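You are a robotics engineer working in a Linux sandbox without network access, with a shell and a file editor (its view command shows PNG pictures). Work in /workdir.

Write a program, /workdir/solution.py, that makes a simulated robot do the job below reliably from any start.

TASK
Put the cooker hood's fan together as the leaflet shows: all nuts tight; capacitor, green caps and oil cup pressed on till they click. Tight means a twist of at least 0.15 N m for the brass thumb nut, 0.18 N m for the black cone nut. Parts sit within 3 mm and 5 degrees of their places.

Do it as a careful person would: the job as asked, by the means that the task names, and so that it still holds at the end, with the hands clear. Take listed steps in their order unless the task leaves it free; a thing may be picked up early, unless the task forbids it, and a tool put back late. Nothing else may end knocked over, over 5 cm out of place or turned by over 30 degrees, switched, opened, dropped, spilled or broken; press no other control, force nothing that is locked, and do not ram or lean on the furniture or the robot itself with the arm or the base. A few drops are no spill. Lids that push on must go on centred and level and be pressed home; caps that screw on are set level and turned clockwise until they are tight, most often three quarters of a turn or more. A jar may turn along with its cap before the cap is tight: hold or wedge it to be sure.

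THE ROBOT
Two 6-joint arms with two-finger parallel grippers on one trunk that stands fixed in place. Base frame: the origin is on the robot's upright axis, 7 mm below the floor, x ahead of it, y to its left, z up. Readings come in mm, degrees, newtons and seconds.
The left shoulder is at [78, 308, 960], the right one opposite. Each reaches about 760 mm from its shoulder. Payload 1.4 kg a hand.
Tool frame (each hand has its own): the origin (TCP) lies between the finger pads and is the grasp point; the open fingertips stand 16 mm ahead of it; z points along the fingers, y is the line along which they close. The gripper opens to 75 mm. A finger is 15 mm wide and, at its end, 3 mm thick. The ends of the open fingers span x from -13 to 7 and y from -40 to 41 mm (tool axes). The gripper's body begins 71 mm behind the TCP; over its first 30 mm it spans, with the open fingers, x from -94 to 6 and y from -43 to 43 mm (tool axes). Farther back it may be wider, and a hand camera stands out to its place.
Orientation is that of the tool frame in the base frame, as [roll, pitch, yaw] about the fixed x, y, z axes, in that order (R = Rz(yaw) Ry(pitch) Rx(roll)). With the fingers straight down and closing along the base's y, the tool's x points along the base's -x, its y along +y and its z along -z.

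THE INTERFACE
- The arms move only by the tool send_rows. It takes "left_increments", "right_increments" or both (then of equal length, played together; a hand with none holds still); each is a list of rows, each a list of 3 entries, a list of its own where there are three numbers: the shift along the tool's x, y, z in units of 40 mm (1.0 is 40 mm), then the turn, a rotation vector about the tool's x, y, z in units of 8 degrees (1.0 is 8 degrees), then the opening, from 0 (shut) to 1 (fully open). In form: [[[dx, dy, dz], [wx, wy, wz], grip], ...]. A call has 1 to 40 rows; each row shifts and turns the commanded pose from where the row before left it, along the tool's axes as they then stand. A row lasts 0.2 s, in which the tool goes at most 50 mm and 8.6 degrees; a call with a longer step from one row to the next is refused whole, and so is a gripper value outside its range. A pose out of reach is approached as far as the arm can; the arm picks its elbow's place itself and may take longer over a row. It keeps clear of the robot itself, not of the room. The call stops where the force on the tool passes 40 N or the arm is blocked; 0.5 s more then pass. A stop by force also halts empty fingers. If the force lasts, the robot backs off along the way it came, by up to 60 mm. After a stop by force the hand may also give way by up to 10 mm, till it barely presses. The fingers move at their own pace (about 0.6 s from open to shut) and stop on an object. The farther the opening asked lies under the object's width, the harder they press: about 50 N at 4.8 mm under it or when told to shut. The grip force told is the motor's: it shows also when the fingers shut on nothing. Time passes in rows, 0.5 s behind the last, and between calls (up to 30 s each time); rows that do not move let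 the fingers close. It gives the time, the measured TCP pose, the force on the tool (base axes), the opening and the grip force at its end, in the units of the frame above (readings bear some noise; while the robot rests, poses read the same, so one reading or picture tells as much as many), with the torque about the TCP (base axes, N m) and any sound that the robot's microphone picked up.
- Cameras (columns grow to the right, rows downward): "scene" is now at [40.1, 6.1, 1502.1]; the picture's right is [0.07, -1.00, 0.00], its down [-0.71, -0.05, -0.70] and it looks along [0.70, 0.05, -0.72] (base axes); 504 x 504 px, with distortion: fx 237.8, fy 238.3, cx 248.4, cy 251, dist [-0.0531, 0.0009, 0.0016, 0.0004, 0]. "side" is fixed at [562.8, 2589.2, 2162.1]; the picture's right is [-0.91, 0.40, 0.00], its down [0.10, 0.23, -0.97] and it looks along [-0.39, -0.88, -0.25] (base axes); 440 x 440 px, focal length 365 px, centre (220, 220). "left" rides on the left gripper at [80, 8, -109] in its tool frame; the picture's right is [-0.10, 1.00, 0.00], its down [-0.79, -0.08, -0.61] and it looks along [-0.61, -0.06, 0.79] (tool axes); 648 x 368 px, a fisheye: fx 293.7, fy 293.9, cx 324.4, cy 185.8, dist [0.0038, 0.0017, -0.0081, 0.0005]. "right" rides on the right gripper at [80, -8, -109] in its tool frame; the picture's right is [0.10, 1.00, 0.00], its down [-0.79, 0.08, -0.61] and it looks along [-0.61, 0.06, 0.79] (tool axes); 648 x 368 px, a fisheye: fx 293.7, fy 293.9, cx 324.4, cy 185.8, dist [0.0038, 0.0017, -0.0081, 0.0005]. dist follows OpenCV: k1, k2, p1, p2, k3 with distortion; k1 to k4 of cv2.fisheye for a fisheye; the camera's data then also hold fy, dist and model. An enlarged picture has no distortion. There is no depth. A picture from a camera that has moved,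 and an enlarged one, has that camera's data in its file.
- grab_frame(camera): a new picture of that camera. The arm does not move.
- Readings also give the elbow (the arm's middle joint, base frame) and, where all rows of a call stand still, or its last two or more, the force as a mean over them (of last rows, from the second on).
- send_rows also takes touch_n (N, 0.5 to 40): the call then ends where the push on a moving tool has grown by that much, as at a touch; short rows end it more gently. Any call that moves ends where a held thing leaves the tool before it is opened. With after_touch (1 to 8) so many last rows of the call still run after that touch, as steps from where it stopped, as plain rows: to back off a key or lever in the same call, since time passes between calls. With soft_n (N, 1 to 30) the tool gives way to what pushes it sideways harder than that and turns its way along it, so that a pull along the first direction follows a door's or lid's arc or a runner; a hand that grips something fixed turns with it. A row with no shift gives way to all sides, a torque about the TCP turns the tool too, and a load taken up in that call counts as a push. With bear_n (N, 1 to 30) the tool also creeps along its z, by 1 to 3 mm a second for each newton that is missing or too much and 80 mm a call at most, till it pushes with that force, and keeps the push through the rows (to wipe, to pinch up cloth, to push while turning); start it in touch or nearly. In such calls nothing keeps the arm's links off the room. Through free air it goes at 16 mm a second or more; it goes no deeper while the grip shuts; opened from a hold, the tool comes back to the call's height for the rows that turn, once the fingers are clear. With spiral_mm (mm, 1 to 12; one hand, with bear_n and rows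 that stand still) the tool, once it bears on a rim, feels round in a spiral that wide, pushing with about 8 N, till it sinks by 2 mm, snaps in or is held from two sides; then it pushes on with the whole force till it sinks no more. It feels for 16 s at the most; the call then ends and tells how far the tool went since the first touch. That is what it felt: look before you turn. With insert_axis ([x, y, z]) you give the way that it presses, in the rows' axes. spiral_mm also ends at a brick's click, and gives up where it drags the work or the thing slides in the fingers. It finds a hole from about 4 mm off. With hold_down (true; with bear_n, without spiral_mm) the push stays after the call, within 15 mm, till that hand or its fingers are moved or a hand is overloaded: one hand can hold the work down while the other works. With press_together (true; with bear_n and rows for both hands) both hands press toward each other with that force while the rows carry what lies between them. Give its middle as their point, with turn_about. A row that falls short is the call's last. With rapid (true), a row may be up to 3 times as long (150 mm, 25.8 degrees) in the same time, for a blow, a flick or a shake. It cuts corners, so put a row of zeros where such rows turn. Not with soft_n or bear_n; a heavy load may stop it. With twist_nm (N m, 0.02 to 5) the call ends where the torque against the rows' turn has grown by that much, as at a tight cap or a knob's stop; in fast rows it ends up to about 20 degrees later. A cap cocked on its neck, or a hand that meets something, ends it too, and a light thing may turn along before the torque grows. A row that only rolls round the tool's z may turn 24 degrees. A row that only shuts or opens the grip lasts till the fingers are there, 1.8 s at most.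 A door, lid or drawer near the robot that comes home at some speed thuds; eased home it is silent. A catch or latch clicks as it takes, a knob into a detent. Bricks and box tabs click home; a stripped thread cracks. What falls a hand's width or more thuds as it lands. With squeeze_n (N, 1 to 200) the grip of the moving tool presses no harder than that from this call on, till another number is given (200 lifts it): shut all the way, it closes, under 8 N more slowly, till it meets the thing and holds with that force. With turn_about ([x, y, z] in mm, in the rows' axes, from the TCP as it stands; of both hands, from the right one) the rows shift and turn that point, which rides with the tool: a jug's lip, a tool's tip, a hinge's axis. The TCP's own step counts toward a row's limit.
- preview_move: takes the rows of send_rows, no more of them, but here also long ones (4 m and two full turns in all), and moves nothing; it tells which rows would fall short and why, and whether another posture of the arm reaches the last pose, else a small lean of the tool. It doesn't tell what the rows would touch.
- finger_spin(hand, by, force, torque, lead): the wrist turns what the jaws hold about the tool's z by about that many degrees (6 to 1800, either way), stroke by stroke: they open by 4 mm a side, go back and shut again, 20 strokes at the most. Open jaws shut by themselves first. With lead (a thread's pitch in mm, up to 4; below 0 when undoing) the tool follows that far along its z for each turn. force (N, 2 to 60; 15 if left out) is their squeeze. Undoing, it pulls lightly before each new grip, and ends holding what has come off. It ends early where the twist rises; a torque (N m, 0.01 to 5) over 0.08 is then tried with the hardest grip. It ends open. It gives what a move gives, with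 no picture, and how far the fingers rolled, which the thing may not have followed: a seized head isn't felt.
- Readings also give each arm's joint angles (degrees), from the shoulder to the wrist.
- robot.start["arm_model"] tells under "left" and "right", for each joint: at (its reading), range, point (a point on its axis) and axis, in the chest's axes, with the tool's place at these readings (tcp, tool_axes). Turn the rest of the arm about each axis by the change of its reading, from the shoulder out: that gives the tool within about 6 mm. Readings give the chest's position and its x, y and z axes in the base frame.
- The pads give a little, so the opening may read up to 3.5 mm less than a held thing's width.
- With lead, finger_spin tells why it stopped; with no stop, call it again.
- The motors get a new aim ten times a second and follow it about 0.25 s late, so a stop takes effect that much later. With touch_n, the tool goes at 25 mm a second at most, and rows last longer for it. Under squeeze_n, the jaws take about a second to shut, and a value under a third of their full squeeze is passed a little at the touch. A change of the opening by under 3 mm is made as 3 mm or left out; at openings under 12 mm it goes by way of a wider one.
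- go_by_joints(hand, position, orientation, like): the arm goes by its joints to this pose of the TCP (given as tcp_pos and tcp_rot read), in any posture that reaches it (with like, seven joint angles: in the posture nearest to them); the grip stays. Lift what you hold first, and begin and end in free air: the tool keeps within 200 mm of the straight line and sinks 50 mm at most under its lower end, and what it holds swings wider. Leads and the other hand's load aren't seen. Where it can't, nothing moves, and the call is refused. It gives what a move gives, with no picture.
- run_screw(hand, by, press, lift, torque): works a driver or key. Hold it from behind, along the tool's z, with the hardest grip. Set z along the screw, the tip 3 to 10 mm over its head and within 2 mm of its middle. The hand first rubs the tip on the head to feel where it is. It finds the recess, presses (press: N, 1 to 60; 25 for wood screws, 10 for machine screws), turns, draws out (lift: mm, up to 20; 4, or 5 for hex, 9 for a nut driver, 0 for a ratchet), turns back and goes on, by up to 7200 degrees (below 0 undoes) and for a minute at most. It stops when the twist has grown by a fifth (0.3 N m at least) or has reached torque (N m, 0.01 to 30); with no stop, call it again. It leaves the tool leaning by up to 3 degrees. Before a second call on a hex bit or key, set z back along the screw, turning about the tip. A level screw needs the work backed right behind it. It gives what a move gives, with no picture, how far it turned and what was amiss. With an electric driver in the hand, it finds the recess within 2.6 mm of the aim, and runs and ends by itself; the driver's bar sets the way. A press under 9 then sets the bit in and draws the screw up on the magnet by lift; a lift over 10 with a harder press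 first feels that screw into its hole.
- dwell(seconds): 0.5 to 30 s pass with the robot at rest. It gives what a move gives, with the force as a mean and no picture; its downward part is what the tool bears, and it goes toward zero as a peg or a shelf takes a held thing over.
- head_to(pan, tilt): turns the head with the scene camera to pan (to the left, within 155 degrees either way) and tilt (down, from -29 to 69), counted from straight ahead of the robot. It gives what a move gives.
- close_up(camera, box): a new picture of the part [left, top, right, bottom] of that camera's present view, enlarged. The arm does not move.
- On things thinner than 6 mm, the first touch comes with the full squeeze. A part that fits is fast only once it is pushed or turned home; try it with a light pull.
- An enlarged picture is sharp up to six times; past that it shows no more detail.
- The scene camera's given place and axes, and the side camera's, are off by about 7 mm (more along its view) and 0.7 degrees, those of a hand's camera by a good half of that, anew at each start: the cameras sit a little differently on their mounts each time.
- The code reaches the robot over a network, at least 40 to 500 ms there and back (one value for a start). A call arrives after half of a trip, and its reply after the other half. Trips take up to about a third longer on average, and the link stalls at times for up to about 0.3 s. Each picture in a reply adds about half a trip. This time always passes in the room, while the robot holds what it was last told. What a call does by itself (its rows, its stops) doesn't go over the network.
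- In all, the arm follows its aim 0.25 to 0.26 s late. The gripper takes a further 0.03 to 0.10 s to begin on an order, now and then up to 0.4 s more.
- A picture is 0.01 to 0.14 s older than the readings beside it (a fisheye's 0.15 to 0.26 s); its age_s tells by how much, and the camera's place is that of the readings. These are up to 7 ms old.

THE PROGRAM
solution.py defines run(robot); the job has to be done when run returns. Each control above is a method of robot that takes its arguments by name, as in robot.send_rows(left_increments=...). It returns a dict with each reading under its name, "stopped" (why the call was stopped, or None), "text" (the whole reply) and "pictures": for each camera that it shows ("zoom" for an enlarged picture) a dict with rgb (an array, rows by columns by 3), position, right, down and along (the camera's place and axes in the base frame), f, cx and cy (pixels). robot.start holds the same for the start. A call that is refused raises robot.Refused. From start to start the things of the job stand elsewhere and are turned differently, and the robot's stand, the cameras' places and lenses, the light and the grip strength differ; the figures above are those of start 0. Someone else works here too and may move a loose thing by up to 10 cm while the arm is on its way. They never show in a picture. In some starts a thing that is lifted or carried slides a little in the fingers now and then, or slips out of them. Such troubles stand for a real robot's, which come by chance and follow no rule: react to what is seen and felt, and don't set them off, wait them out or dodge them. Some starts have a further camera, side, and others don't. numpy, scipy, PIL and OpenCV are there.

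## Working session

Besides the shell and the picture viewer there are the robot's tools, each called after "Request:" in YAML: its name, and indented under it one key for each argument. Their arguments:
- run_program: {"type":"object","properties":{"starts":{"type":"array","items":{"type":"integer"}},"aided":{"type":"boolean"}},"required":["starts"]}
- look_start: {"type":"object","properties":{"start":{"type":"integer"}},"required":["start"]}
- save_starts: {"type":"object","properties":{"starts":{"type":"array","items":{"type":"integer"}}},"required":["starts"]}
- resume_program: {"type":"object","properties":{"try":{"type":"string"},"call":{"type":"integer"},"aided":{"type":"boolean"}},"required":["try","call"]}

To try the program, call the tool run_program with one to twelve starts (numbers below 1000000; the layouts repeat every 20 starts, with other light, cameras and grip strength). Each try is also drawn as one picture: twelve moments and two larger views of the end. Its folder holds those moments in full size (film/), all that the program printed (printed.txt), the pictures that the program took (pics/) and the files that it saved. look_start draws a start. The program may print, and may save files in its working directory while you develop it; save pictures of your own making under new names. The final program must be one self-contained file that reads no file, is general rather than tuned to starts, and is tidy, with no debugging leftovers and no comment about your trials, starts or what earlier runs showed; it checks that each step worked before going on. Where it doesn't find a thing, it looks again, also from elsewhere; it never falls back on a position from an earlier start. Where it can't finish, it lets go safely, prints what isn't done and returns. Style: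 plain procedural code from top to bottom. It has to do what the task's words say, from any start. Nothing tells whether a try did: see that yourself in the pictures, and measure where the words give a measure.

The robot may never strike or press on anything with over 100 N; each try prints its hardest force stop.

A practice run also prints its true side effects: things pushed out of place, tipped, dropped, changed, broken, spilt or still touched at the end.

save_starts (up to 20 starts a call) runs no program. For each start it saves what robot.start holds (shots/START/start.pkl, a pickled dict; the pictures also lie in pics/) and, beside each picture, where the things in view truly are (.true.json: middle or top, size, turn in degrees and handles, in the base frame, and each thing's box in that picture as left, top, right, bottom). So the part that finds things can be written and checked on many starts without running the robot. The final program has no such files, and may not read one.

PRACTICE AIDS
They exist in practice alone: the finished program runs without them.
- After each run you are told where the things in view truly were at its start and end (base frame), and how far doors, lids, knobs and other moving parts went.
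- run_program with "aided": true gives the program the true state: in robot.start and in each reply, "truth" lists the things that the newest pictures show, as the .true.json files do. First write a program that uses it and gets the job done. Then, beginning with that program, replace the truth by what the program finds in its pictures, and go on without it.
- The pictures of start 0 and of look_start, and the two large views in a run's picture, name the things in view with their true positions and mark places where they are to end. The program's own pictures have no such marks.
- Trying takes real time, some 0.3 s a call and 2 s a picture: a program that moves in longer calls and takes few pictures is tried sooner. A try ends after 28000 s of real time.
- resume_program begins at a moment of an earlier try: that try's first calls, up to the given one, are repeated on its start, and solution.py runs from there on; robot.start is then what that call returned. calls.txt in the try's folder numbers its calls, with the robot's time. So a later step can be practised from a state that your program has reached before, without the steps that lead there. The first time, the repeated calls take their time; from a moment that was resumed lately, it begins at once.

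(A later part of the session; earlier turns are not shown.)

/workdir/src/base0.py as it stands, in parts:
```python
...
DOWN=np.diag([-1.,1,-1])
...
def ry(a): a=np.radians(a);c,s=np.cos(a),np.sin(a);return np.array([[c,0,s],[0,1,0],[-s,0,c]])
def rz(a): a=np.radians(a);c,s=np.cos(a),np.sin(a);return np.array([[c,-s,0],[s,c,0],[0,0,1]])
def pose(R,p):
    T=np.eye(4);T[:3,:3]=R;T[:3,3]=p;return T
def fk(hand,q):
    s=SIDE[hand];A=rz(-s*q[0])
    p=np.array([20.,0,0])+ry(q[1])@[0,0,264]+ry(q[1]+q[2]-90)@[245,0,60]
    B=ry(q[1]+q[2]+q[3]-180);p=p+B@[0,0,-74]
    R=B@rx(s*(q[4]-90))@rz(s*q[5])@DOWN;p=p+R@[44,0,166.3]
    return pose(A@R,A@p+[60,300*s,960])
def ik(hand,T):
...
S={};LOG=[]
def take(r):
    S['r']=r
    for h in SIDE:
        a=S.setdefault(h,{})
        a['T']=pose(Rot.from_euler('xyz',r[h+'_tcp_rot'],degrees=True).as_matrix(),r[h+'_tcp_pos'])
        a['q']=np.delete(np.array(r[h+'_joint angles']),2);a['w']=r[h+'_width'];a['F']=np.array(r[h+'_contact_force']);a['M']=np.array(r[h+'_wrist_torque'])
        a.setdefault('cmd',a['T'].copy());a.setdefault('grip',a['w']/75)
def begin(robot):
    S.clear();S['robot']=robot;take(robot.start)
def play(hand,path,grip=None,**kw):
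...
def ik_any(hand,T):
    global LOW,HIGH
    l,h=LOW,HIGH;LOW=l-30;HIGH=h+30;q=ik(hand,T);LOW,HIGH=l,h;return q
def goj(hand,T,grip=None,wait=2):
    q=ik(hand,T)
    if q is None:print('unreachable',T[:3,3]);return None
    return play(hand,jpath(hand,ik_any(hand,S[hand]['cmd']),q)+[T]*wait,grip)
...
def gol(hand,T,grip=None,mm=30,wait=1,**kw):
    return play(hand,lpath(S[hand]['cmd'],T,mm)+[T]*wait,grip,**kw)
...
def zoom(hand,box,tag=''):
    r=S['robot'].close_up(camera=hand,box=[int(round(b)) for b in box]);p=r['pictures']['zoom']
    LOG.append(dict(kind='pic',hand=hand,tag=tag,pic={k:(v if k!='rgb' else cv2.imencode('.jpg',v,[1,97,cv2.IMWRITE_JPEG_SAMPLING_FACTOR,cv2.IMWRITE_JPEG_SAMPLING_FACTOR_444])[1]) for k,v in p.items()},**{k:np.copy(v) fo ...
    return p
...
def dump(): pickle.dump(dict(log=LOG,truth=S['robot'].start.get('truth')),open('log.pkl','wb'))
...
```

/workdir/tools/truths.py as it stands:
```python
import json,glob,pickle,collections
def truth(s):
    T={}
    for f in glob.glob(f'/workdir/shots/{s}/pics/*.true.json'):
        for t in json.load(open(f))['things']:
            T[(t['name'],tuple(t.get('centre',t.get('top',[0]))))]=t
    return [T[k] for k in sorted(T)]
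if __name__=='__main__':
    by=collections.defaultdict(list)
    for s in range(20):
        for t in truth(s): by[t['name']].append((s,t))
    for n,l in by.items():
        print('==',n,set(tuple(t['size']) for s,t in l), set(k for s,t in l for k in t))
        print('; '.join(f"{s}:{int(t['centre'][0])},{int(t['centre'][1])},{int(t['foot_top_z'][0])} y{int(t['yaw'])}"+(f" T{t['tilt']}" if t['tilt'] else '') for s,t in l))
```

View /workdir/start0/pics/000_scene.png

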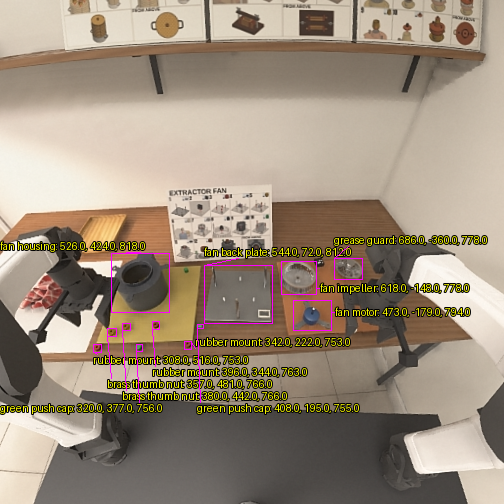

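```bash
cd /workdir && python3 tools/truths.py | head -80; ls tmp pics | head -80; cat tools/data.py tools/calib0.py
```

```text
== black cone nut {(28.0, 28.0, 30.0)} {'size', 'tilt', 'name', 'centre', 'yaw', 'foot_top_z', 'box'}
0:416,-430,745 y-109 T28; 1:398,-374,760 y111; 2:522,-96,743 y-18; 3:411,-518,747 y-64 T27; 4:427,-154,757 y32; 5:333,-290,749 y166; 6:518,-283,744 y15; 7:502,-536,729 y-41 T29; 8:434,-187,741 y-92; 9:385,-254,734 y-118; 10:359,-369,758 y-56; 11:526,-392,745 y108; 12:446,-315,747 y-58; 13:526,-516,755 y174; 14:516,-139,741 y-23; 15:392,-197,748 y-151; 16:441,-246,759 y71; 17:391,-400,753 y-88; 18:305,-207,742 y-145; 19:469,-287,733 y-168 T90
== brass thumb nut {(23.0, 23.0, 18.0)} {'size', 'tilt', 'name', 'centre', 'yaw', 'foot_top_z', 'box'}
0:357,481,757 y-172; 0:380,442,757 y92; 0:444,562,747 y-107; 1:355,365,760 y-87; 1:369,481,760 y-84; 1:413,540,750 y91; 2:392,624,733 y-51; 2:476,436,743 y-39; 2:584,440,743 y-74; 3:324,345,759 y-129; 3:343,275,759 y-24; 3:387,481,749 y109; 4:274,619,757 y-78; 4:284,568,757 y-78; 4:295,517,757 y-78; 5:236,436,749 y-82; 5:259,539,739 y-57; 5:297,469,749 y-120; 6:256,577,734 y87; 6:282,425,744 y-48; 6:355,365,744 y156; 7:462,437,730 y-92 T11; 7:474,350,742 y131; 7:531,453,732 y-22; 8:392,641,741 y137; 8:406,507,741 y-91; 8:407,559,741 y-91; 9:348,589,734 y-74; 9:359,471,744 y-85; 9:364,419,744 y-85; 10:430,456,758 y-138; 10:479,266,758 y158; 10:526,368,758 y86; 11:452,291,745 y-156; 11:467,459,735 y-9; 11:505,381,745 y171; 12:272,606,757 y-168; 12:305,648,747 y36; 12:338,533,757 y42; 13:417,346,755 y83; 13:427,278,755 y-97; 13:428,397,755 y-64; 14:295,687,731 y-17 T180; 14:306,557,741 y61; 14:399,679,731 y11; 15:295,652,746 y103 T13; 15:319,501,758 y165; 15:389,652,758 y-62; 16:459,453,759 y-92; 16:460,609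,749 y100; 16:461,545,759 y25; 17:406,295,753 y-93; 17:417,245,753 y-167; 17:496,458,743 y72; 18:230,706,752 y-36; 18:251,623,752 y-83; 18:253,541,752 y33; 19:296,693,737 y-96; 19:306,616,747 y117; 19:312,537,747 y-84
== fan back plate {(232.0, 222.0, 130.0)} {'size', 'tilt', 'name', 'centre', 'yaw', 'foot_top_z', 'box'}
0:544,72,747 y-88; 1:546,50,750 y-85; 2:557,152,733 y-89; 3:517,-14,749 y-86; 4:502,215,747 y-79; 5:427,80,739 y100; 6:511,121,734 y-76; 7:581,-62,732 y-99; 8:521,174,731 y179; 9:541,111,734 y-90; 10:537,-28,748 y-100; 11:542,-40,735 y-99; 12:522,198,747 y13; 13:554,-70,745 y-97; 14:447,201,731 y-82; 15:542,205,748 y-81; 16:614,119,749 y176; 17:567,-41,743 y-99; 18:454,269,742 y-82; 19:535,235,737 y-83
== fan housing {(209.0, 219.0, 122.0)} {'size', 'tilt', 'name', 'centre', 'yaw', 'foot_top_z', 'box'}
0:526,424,757 y-84; 1:519,390,760 y-87; 2:534,592,743 y-177; 3:513,323,759 y-88; 4:454,565,757 y-78; 5:444,504,749 y4; 6:474,523,744 y101; 7:621,288,742 y-94; 8:577,561,741 y75; 9:517,486,744 y-97; 10:689,355,758 y-175; 11:649,368,745 y-91; 12:556,573,757 y-164; 13:618,368,755 y-44; 14:590,589,741 y88; 15:483,510,758 y-81; 16:644,496,759 y129; 17:572,301,753 y-93; 18:520,657,752 y74; 19:494,618,747 y-106
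== fan impeller {(128.0, 128.0, 42.0)} {'size', 'tilt', 'name', 'centre', 'yaw', 'foot_top_z', 'box'}
0:618,-148,757 y107; 1:596,-145,760 y7; 2:639,-59,743 y-102; 3:585,-257,759 y-90; 4:626,11,757 y-78; 5:547,-102,749 y-83; 6:613,-70,744 y-74; 7:629,-284,742 y-94; 8:581,-54,741 y15; 9:639,-119,744 y-86; 10:585,-270,758 y-171; 11:616,-272,745 y-94; 12:645,-14,757 y-78; 13:556,-304,755 y160; 14:589,-17,741 y-85; 15:651,-73,758 y109; 16:605,-143,759 y167; 17:597,-275,753 y-95; 18:540,47,752 y-83; 19:572,-3,747 y-117
== fan motor {(129.0, 115.0, 73.0)} {'size', 'tilt', 'name', 'centre', 'yaw', 'foot_top_z', 'box'}
0:473,-179,757 y-84; 1:381,-194,760 y-93; 2:390,-98,743 y30; 3:366,-259,759 y54; 4:458,-35,757 y-78; 5:375,-165,749 y-81; 6:456,-117,744 y-166; 7:464,-303,742 y-45; 8:419,-76,741 y-92; 9:466,-127,744 y175; 10:352,-245,758 y23; 11:435,-270,745 y13; 12:458,-152,757 y-170; 13:347,-257,755 y58; 14:409,-7,741 y-84; 15:455,-21,758 y163; 16:401,-122,759 y14; 17:422,-271,753 y-95; 18:324,7,752 y-86; 19:393,-27,747 y17
== grease guard {(110.0, 110.0, 42.0)} {'size', 'tilt', 'name', 'centre', 'yaw', 'foot_top_z', 'box'}
0:686,-360,757 y-135; 1:700,-364,746 y108 T10; 2:709,-239,743 y132; 3:682,-461,745 y36 T8; 4:704,-120,757 y97; 5:663,-328,736 y-171 T8; 6:722,-310,730 y-110 T8; 7:619,-484,742 y102; 8:492,-326,729 y82 T10; 9:661,-324,744 y-145; 10:576,-464,758 y-131; 11:647,-471,745 y-7; 12:737,-208,752 y-54 T4; 13:621,-527,741 y84 T9; 14:609,-186,741 y-85; 15:692,-259,742 y-118 T10; 16:704,-336,745 y17 T8; 17:634,-476,753 y118; 18:613,-183,737 y-9 T10; 19:659,-233,733 y150 T10
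== green push cap {(16.0, 16.0, 18.0)} {'size', 'tilt', 'name', 'centre', 'yaw', 'foot_top_z', 'box'}
0:320,377,747 y121; 0:408,195,745 y5 T90; 0:638,298,757 y-145; 1:314,340,750 y-44; 1:316,409,750 y28; 1:622,241,760 y83; 2:400,319,743 y-104; 2:424,401,743 y93; 2:650,370,743 y34; 3:340,223,759 y-105; 3:359,174,759 y123; 3:605,174,759 y-16; 4:365,369,757 y94; 4:452,433,757 y53; 4:479,338,747 y-5 T180; 5:323,278,749 y114; 5:450,292,749 y19; 5:581,257,737 y89 T90; 6:262,234,734 y159; 6:488,359,744 y142; 6:566,349,744 y-141; 7:408,183,732 y53; 7:453,199,742 y-71; 7:673,107,742 y95; 8:366,584,731 y47; 8:484,355,741 y-91; 8:676,329,741 y-121; 9:320,385,734 y-125; 9:338,239,734 y159; 9:539,317,744 y-95; 10:447,221,758 y50; 10:519,242,758 y-13; 10:616,182,758 y-125; 11:559,222,745 y119; 11:623,193,745 y93; 11:729,198,745 y121; 12:371,423,757 y146; 12:389,351,757 y-106; 12:595,407,757 y154; 13:522,143,755 y-169; 13:569,70,743 y170 T89; 13:594,152,755 y127; 14:296,357,731 y1; 14:461,350,741 y-177; 14:490,433,741 y13; 15:294,431,748 y-29; 15:528,344,744 y-160 T90; 15:650,402,746 y82 T90; 16:420,423,749 y72; 16:449,312,759 y-84; 16:704,272,759 y51; 17:370,341,743 y-8; 17:443,118,753 y88; 17:676,120,753 y-163; 18:277,409,752 y3; 18:311,420,752 y-61; 18:539,455,752 y-75; 19:283,372,737 y-54; 19:554,441,747 y-61; 19:607,435,747 y167
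== rubber mount {(20.0, 20.0, 12.0)} {'size', 'tilt', 'name', 'centre', 'yaw', 'foot_top_z', 'box'}
0:308,516,747 y102; 0:342,222,747 y-1; 0:396,344,757 y98; 1:379,311,760 y169; 1:432,223,760 y62; 1:612,204,760 y41; 2:378,271,733 y160; 2:433,353,743 y-106; 2:536,435,743 y45; 3:314,131,745 y-85 T90; 3:433,464,749 y95; 3:494,131,759 y179; 4:278,372,747 y106; 4:292,313,747 y-115; 4:305,464,757 y-78; 5:179,528,739 y58; 5:275,390,749 y38; 5:293,225,749 y-69; 6:281,481,744 y30; 6:325,294,744 y155; 6:513,301,744 y-32; 7:417,285,728 y85 T90; 7:423,113,742 y141; 7:475,286,742 y176; 8:364,300,731 y-126; 8:405,453,741 y-91; 8:630,329,741 y-10; 9:369,365,744 y-85; 9:481,274,744 y2; 9:627,320,744 y33; 10:362,135,748 y-99; 10:366,193,745 y65 T38; 10:530,327,758 y-158; 11:469,191,745 y-40; 11:469,246,745 y125; 11:488,137,745 y-62; 12:294,382,747 y-114; 12:347,664,747 y31; 12:429,432,757 y71; 13:361,113,745 y-29; 13:420,224,755 y-97; 13:501,76,742 y172 T90; 14:367,482,741 y-116; 14:407,401,741 y37; 14:601,394,741 y-27; 15:335,452,758 y-81; 15:342,405,758 y-81; 15:488,371,758 y83; 16:410,255,749 y-114; 16:457,399,759 y-92; 16:656,293,759 y126; 17:362,275,743 y147; 17:406,455,743 y-132; 17:524,168,753 y116; 18:237,305,742 y-124; 18:267,734,742 y107; 18:296,470,752 y-146; 19:337,486,747 y85; 19:378,400,747 y-87; 19:538,383,747 y-26
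== white shaft spacer {(18.0, 18.0, 12.0)} {'size', 'tilt', 'name', 'centre', 'yaw', 'foot_top_z', 'box'}
0:420,-320,757 y-28; 1:400,-452,750 y-110; 2:522,-152,743 y67; 3:578,-346,759 y101; 4:415,-289,747 y-166; 5:399,-352,749 y-63; 6:585,-364,734 y141; 7:360,-454,730 y-75 T33; 8:494,-171,741 y177; 9:395,-361,734 y28; 10:301,-373,748 y27; 11:445,-374,745 y137; 12:373,26,747 y-135; 13:529,-458,755 y73; 14:335,-115,731 y165; 15:485,-141,758 y131; 16:456,-335,759 y109; 17:487,-376,753 y-165; 18:396,-169,752 y45; 19:351,-198,734 y-86 T90
pics:

tmp:
a.png
b.png
cal.pkl
platefit.pkl
platefit2.pkl
import pickle,cv2,numpy as np
def load(run):
    d=pickle.load(open(f'/workdir/runs/{run}/log.pkl','rb'))
    pics=[e for e in d['log'] if e['kind']=='pic']
    for e in pics: e['pic']['rgb']=cv2.imdecode(e['pic']['rgb'],1)
    return pics,d
from bundle import *
from scipy.optimize import least_squares
def se3(x):return pose(Rot.from_rotvec(np.radians(x[3:])).as_matrix(),x[:3])
def log(T):return np.r_[T[:3,3],Rot.from_matrix(T[:3,:3]).as_rotvec(degrees=True)]
def grav(q):
    s=lambda a:np.sin(np.radians(a));th=q[1]+q[2]+q[3]-180
    t4=-s(th)*np.cos(np.radians(q[4]-90));t3=s(q[1]+q[2]-13.76);t2=s(q[1]);t5=s(q[4]-90)*np.cos(np.radians(th))
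    return np.array([0,t2+.6*t3+.15*t4,t3+.25*t4,t4,t5,0])
def qs(e):
    h=e['hand'];pc=e['pic'];T=pose(Rot.from_matrix(np.array([pc['right'],pc['down'],pc['along']]).T).as_matrix(),pc['position']);qm=ik_any(h,T@inv(CAM[h]));return qm,ik_any(h,e['cmd'])-qm
def tool(h,x,q,dq):return se3(x[24:])@fk(h,q+x[:6]+x[12:18]*np.tanh(dq*[8,3,3,3,3,3])+x[18:24]*grav(q))
def cam(h,x,q,dq):return tool(h,x,q,dq)@CAM[h]@se3(x[6:12])
if __name__=='__main__':
  p,F=pickle.load(open('/workdir/tmp/platefit2.pkl','rb'));out={}
  for run in('004_start0','004_start3','004_start5','004_start11'):
    P,d=load(run);t=d['truth'][0];W=pose(rz(t['yaw']),[*t['centre'][:2],t['foot_top_z'][0]])
    for h in SIDE:
        D=[(*qs(e),F[run,i]) for i,e in enumerate(P) if e['hand']==h];pr=np.array([2]*6+[3,3,10]+[.4]*3+[.2]*6+[.6]*6+[20,20,20,1,1,1])
        r=least_squares(lambda x:np.r_[(np.array([log(inv(W)@cam(h,x,q,dq)@M) for q,dq,M in D])/[.4,.4,.4,.08,.08,.08]).ravel(),x/pr],np.zeros(30),x_scale=pr)
        out[run,h]=r.x;print(run,h,r.x[:6],r.x[6:12],r.x[12:18],r.x[19:23],apply(se3(r.x[24:]),[60,300*SIDE[h],900])-[60,300*SIDE[h],900],r.x[27:])
  pickle.dump(out,open('/workdir/tmp/cal.pkl','wb'))
```

```bash
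cd /workdir && cat src/base0.py > solution.py && cat >> solution.py <<'EOF'
def run(robot):
    np.set_printoptions(precision=2,suppress=True,linewidth=200)
    begin(robot);h='right';out=open('out.txt','w');a=S[h]
    def P(*x):print(*x,file=out,flush=True)
    T0=pose(rz(20)@ry(-10)@DOWN,[400,-150,900]);goj(h,T0,0,wait=3);q0=ik(h,T0)
    k=np.array([.4,1,-1,1,.8,.7])
    for rep,s in ((0,1),(1,-1),(2,1)):
        try:
            play(h,[fk(h,q0+s*2.5*k)]*2+[fk(h,q0+s*k*A*(-1)**i) for i,A in enumerate(np.linspace(2.0,.7,12))]+[T0]);P('dither',ik_any(h,a['T'])-q0,a['T'][:3,3]-T0[:3,3],a['F'],S['r']['clock'])
            for j in range(2):
                play(h,[T0]*3);P('  still',ik_any(h,a['T'])-q0,a['T'][:3,3]-T0[:3,3],a['F'],S['r']['clock'])
        except robot.Refused as e:P(e);a['cmd']=T0
    T0=pose(rz(20)@DOWN,[350,-150,790]);goj(h,T0,0,wait=3)
    for z in range(778,735,-6):
        T=T0.copy();T[2,3]=z;r=gol(h,T,wait=2);P('press',z,a['T'][:3,3],ik_any(h,T)-ik_any(h,a['T']),a['F'],a['M'],r['stopped'])
        if r['stopped']:break
    P(r['text'])
    gol(h,T0,wait=2);P('up',a['T'][:3,3],ik_any(h,T0)-ik_any(h,a['T']))
    def extra(r):return [l for l in r['text'].split('\n') if not l.startswith(('left_','right_','chest','head','clock','right joints'))],r['stopped']
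    T=T0.copy();T[2,3]=740;r=gol(h,T,mm=5,wait=0,touch_n=8);P('touch',a['T'][:3,3],r['right_tcp_rot'],a['F'],extra(r))
    a['cmd']=a['T'].copy();T=a['T'].copy();r=gol(h,T,wait=2);P('still',a['T'][:3,3],r['right_tcp_rot'],a['F'])
    T=T.copy();T[2,3]+=25;r=gol(h,T.copy(),wait=2);P('up25',a['T'][:3,3],r['right_tcp_rot'],ik_any(h,T)-ik_any(h,a['T']))
    r=robot.go_by_joints(hand=h,position=T0[:3,3].tolist(),orientation=Rot.from_matrix(T0[:3,:3]).as_euler('xyz',degrees=True).tolist());take(r);a['cmd']=T0;P('gbj',a['T'][:3,3],ik_any(h,T0)-ik_any(h,a['T']),r['clock'])
    T=T0.copy();T[2,3]=768;gol(h,T);r=play(h,[T]*15,bear_n=20,hold_down=True);P('bear',a['T'][:3,3],r['right_tcp_rot'],a['F'],extra(r),r['clock'])
    r=play(h,[T]*3);P('after',a['T'][:3,3],r['right_tcp_rot'],a['F'],extra(r))
    try:
        r=robot.go_by_joints(hand=h,position=r['right_tcp_pos'],orientation=r['right_tcp_rot']);take(r);P('gbj in touch',a['T'][:3,3],r['right_tcp_rot'],a['F'],extra(r),r['clock'])
    except robot.Refused as e:P('refused',e)
EOF
```

```text
(no output)
```

Request:
run_program:
  starts: [0]
  aided: true

```text
start 0: the program ran to its end; ended at 51 s after 28 calls; force stops 0; side effects: none; picture: runs/009_start0/film.png
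truly, at the start (base frame, mm): fan back plate middle [544.0, 72.0, 812.0], turned -88.0 degrees; fan motor middle [473.0, -179.0, 794.0], turned -84.0 degrees; rubber mount middle [342.0, 222.0, 753.0], turned -1.0 degrees; rubber mount middle [308.0, 516.0, 753.0], turned 102.0 degrees; rubber mount middle [396.0, 344.0, 763.0], turned 98.0 degrees; white shaft spacer middle [420.0, -320.0, 763.0], turned -28.0 degrees; fan impeller middle [618.0, -148.0, 778.0], turned 107.0 degrees; fan housing middle [526.0, 424.0, 818.0], turned -84.0 degrees; grease guard middle [686.0, -360.0, 778.0], turned -135.0 degrees; brass thumb nut middle [357.0, 481.0, 766.0], turned -172.0 degrees; brass thumb nut middle [444.0, 562.0, 756.0], turned -107.0 degrees; brass thumb nut middle [380.0, 442.0, 766.0], turned 92.0 degrees; black cone nut middle [416.0, -430.0, 767.0], turned -109.0 degrees; green push cap middle [408.0, 195.0, 755.0], turned 5.0 degrees; green push cap middle [638.0, 298.0, 766.0], turned -145.0 degrees; green push cap middle [320.0, 377.0, 756.0], turned 121.0 degrees
truly, at the end (base frame, mm): fan back plate middle [544.0, 72.0, 812.0], turned -88.0 degrees; fan motor middle [473.0, -179.0, 794.0], turned -84.0 degrees; rubber mount middle [342.0, 222.0, 753.0], turned -1.0 degrees; rubber mount middle [308.0, 516.0, 753.0], turned 102.0 degrees; rubber mount middle [396.0, 344.0, 763.0], turned 98.0 degrees; white shaft spacer middle [420.0, -320.0, 763.0], turned -28.0 degrees; fan impeller middle [618.0, -148.0, 778.0], turned 107.0 degrees; fan housing middle [526.0, 424.0, 818.0], turned -84.0 degrees; grease guard middle [686.0, -360.0, 778.0], turned -135.0 degrees; brass thumb nut middle [357.0, 481.0, 766.0], turned -172.0 degrees; brass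 thumb nut middle [444.0, 562.0, 756.0], turned -107.0 degrees; brass thumb nut middle [380.0, 442.0, 766.0], turned 92.0 degrees; black cone nut middle [416.0, -430.0, 767.0], turned -109.0 degrees; green push cap middle [408.0, 195.0, 755.0], turned 5.0 degrees; green push cap middle [638.0, 298.0, 766.0], turned -145.0 degrees; green push cap middle [320.0, 377.0, 756.0], turned 121.0 degrees
STOP stopped in row 10 (right hand): the force on the tool changed by as much as was asked; the commanded pose now lies on the row's line, as far along as the tool got
```

```bash
cd /workdir && cat runs/009_start0/out.txt
```

```text
dither [ 0.22  0.86 -0.15  0.42  0.39  0.43] [-2.  -0.2 -4.6] [1.  1.9 0.3] 6.3
  still [ 0.22  0.86 -0.15  0.42  0.39  0.43] [-2.  -0.2 -4.6] [ 1.8  1.9 -1. ] 7.7
  still [ 0.22  0.86 -0.15  0.42  0.39  0.43] [-2.  -0.2 -4.6] [1.8 0.6 0.9] 9.1
dither [-0.09 -0.62  0.8  -0.6  -0.36 -0.48] [-1.  -0.3  0.4] [-2.8 -0.8 -1.4] 12.9
  still [-0.09 -0.63  0.78 -0.58 -0.36 -0.48] [-1.  -0.3  0.5] [-2.  -1.5 -1.3] 14.3
  still [-0.09 -0.63  0.78 -0.58 -0.36 -0.48] [-1.  -0.3  0.5] [-2.2 -1.9 -0.6] 15.7
dither [ 0.05  1.04 -0.38  0.57  0.38  0.35] [-1.2 -1.1 -4.7] [ 1.6  0.2 -0.6] 19.5
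  still [ 0.05  1.04 -0.38  0.57  0.38  0.35] [-1.2 -1.1 -4.7] [ 1.   1.1 -0.4] 20.9
  still [ 0.05  1.04 -0.38  0.57  0.38  0.35] [-1.2 -1.1 -4.7] [ 1.   1.  -0.9] 22.3
press 778 [ 356.1 -153.7  789.4] [ 0.49  1.68  0.55 -1.2  -0.8   1.19] [-0.1 -0.1  1.1] [-0.05 -0.01  0.07] None
press 772 [ 356.4 -153.3  782.8] [ 0.45  1.57  0.59 -1.12 -0.8   1.15] [0.5 0.5 1.7] [-0.08  0.02  0.04] None
press 766 [ 356.5 -152.7  777. ] [ 0.37  1.65  0.52 -1.04 -0.81  1.07] [ 0.7 -0.5  2.2] [-0.08  0.01  0.04] None
press 760 [ 356.6 -152.7  770.7] [ 0.38  1.55  0.6  -1.12 -0.8   1.08] [-0.1 -0.5  1.6] [-0.09  0.03  0.04] None
press 754 [ 356.1 -152.7  765. ] [ 0.35  1.63  0.54 -1.24 -0.79  1.05] [ 1.9 -1.3  3.3] [-0.03  0.02  0.02] None
press 748 [ 356.  -152.6  764.8] [ 0.33  2.5   0.68 -2.25 -0.79  1.03] [ 1.4 -2.4  6. ] [-0.03  0.02  0.03] None
press 742 [ 355.9 -152.5  764.7] [ 0.31  3.41  0.79 -3.27 -0.79  1.01] [ 0.7 -2.2  9. ] [-0.03  0.08 -0.01] None
press 736 [ 355.9 -152.6  764.5] [ 0.33  4.32  0.87 -4.26 -0.79  1.03] [-0.4 -1.5 15.7] [-0.02  0.01 -0.02] None
clock: 35.7
left_tcp_pos: [292.3, 413.0, 966.4]
left_tcp_rot: [-179.4, -1.0, -179.4]
left_contact_force: [-1.3, -1.2, -0.3]
left_mean force: [0.1, -0.25, 0.11]
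left_wrist_torque: [0.0, -0.02, 0.02]
left_width: 75.0
left_gripper_force: 0.0
left_joint angles: [-22.4, 6.9, 0.0, 100.6, 73.7, 89.8, -21.8]
left_elbow: [107.9, 320.0, 1221.8]
right_tcp_pos: [355.9, -152.6, 764.5]
right_tcp_rot: [-179.3, 1.0, -159.3]
right_contact_force: [-0.4, -1.5, 15.7]
right_mean force: [-0.91, -2.11, 15.05]
right_wrist_torque: [-0.02, 0.01, -0.02]
right_width: 0.0
right_gripper_force: 35.0
right_joint angles: [26.2, 37.1, 0.0, 107.4, 34.5, 90.8, 5.5]
right_elbow: [221.2, -220.9, 1170.2]
right joints allow a turn about the tool's z of: [110.0, -130.0]
chest position: [-0.2, -0.0, 960.1]
chest axes: [[1.0, 0.0, 0.0002], [0.0, 1.0, 0.0], [-0.0002, 0.0, 1.0]]
head pan, tilt: [4.1, 45.8]
up [ 346.2 -157.9  777.8] [ 0.41 -1.58 -1.05  1.25 -0.77  1.11]
touch [ 355.3 -153.7  765. ] [-179.2, 0.8, -159.3] [ 1.4 -0.6  4.6] (["stopped in row 10 (right hand): the force on the tool changed by as much as was asked; the commanded pose now lies on the row's line, as far along as the tool got"], "stopped in row 10 (right hand): the force on the tool changed by as much as was asked; the commanded pose now lies on the row's line, as far along as the tool got")
still [ 355.3 -153.7  765. ] [-179.1, 0.8, -159.3] [0.8 1.2 5.3]
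up25 [ 347.7 -157.8  777.5] [-179.0, -0.9, -159.3] [ 0.04 -1.58 -1.2   1.07 -0.04  0.04]
gbj [ 346.  -157.6  778.2] [ 0.31 -1.6  -0.91  1.03 -0.86  1.01] 43.9
bear [ 351.6 -153.8  764.3] [-179.2, -0.2, -159.4] [-2.6 -3.4 20.5] ([], None) 48.9
after [ 351.6 -153.8  764.3] [-179.2, -0.2, -159.4] [-2.6 -2.8 21.4] ([], None)
gbj in touch [ 352.  -154.3  764.9] [-179.1, -0.2, -159.3] [-0.2 -0.2  6.3] ([], None) 51.3
```

```bash
cd /workdir && cat runs/008_start0/out.txt
```

```text
2 [0.29 0.74 1.65 1.26 0.39 1.12] [-1.3  0.   0.9]
2.1 [0.4  0.79 1.72 1.18 0.9  1.23] [-1.  -0.8  0.4]
2.2 [0.49 1.16 1.68 1.36 1.06 1.23] [-1.1 -1.3 -0.2]
2.3 [0.53 1.16 1.68 1.36 1.06 1.26] [ 0.8 -0.4  2. ]
1 [0.27 1.17 1.64 1.27 0.85 1.1 ] [-1.9 -0.8 -1.1]
0.5 [0.2  1.24 0.93 1.3  0.8  1.03] [-1.  -0.6 -0.4]
0.2 [0.14 1.16 1.01 1.2  0.79 0.87] [ 0.4  0.4 -1.7]
0 [0.15 1.08 1.12 0.96 0.68 0.67] [0.4 0.7 0. ]
-0.2 [0.12 1.2  0.75 1.01 0.59 0.64] [-1.3 -1.2 -1.2]
-0.4 [0.12 1.14 0.81 0.9  0.49 0.54] [-0.6  0.7 -0.7]
-0.6 [0.1  1.15 0.39 0.9  0.51 0.52] [ 0.4  0.7 -2.7]
-0.8 [0.07 1.13 0.38 0.61 0.2  0.29] [-0.6  1.4 -2. ]
-0.8 [0.   1.11 0.33 0.57 0.09 0.12] [-0.8  0.9 -1.7]
```

```bash
cd /workdir && cat src/base0.py > solution.py && cat >> solution.py <<'EOF'
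def run(robot):
    np.set_printoptions(precision=2,suppress=True,linewidth=200)
    begin(robot);h='right';a=S[h];rec=[]
    T0=pose(rz(35)@ry(-25)@DOWN,[500,0,930]);goj(h,T0,1,wait=3);q0=ik(h,T0);qc=q0.copy()
    for j,(A,st) in enumerate([(.8,.1),(2,.2),(2,.2),(2,.2),(1.6,.16),(1.6,.2)]):
        n=int(round(A/st))
        for d in list(range(1,n+1))+list(range(n-1,-n-1,-1))+list(range(-n+1,1)):
            qc=q0.copy();qc[j]+=d*st
            r=play(h,[fk(h,qc)]*2)
            p=zoom(h,[270,40,378,148],j) if j in(0,3,4) else None
            rec.append((j,qc,a['q'],a['T'],a['F'],a['M'],r['clock']))
    pickle.dump(rec,open('rec.pkl','wb'));dump()
EOF
```

```text
(no output)
```

Request:
run_program:
  starts: [0]
  aided: true

```text
start 0: the program ran to its end; ended at 318 s after 337 calls; force stops 0; side effects: none; picture: runs/010_start0/film.png
truly, at the start (base frame, mm): fan back plate middle [544.0, 72.0, 812.0], turned -88.0 degrees; fan motor middle [473.0, -179.0, 794.0], turned -84.0 degrees; rubber mount middle [342.0, 222.0, 753.0], turned -1.0 degrees; rubber mount middle [308.0, 516.0, 753.0], turned 102.0 degrees; rubber mount middle [396.0, 344.0, 763.0], turned 98.0 degrees; white shaft spacer middle [420.0, -320.0, 763.0], turned -28.0 degrees; fan impeller middle [618.0, -148.0, 778.0], turned 107.0 degrees; fan housing middle [526.0, 424.0, 818.0], turned -84.0 degrees; grease guard middle [686.0, -360.0, 778.0], turned -135.0 degrees; brass thumb nut middle [357.0, 481.0, 766.0], turned -172.0 degrees; brass thumb nut middle [444.0, 562.0, 756.0], turned -107.0 degrees; brass thumb nut middle [380.0, 442.0, 766.0], turned 92.0 degrees; black cone nut middle [416.0, -430.0, 767.0], turned -109.0 degrees; green push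 cap middle [408.0, 195.0, 755.0], turned 5.0 degrees; green push cap middle [638.0, 298.0, 766.0], turned -145.0 degrees; green push cap middle [320.0, 377.0, 756.0], turned 121.0 degrees
truly, at the end (base frame, mm): fan back plate middle [544.0, 72.0, 812.0], turned -88.0 degrees; fan motor middle [473.0, -179.0, 794.0], turned -84.0 degrees; rubber mount middle [342.0, 222.0, 753.0], turned -1.0 degrees; rubber mount middle [308.0, 516.0, 753.0], turned 102.0 degrees; rubber mount middle [396.0, 344.0, 763.0], turned 98.0 degrees; white shaft spacer middle [420.0, -320.0, 763.0], turned -28.0 degrees; fan impeller middle [618.0, -148.0, 778.0], turned 107.0 degrees; fan housing middle [526.0, 424.0, 818.0], turned -84.0 degrees; grease guard middle [686.0, -360.0, 778.0], turned -135.0 degrees; brass thumb nut middle [357.0, 481.0, 766.0], turned -172.0 degrees; brass thumb nut middle [444.0, 562.0, 756.0], turned -107.0 degrees; brass thumb nut middle [380.0, 442.0, 766.0], turned 92.0 degrees; black cone nut middle [416.0, -430.0, 767.0], turned -109.0 degrees; green push cap middle [408.0, 195.0, 755.0], turned 5.0 degrees; green push cap middle [638.0, 298.0, 766.0], turned -145.0 degrees; green push cap middle [320.0, 377.0, 756.0], turned 121.0 degrees
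```

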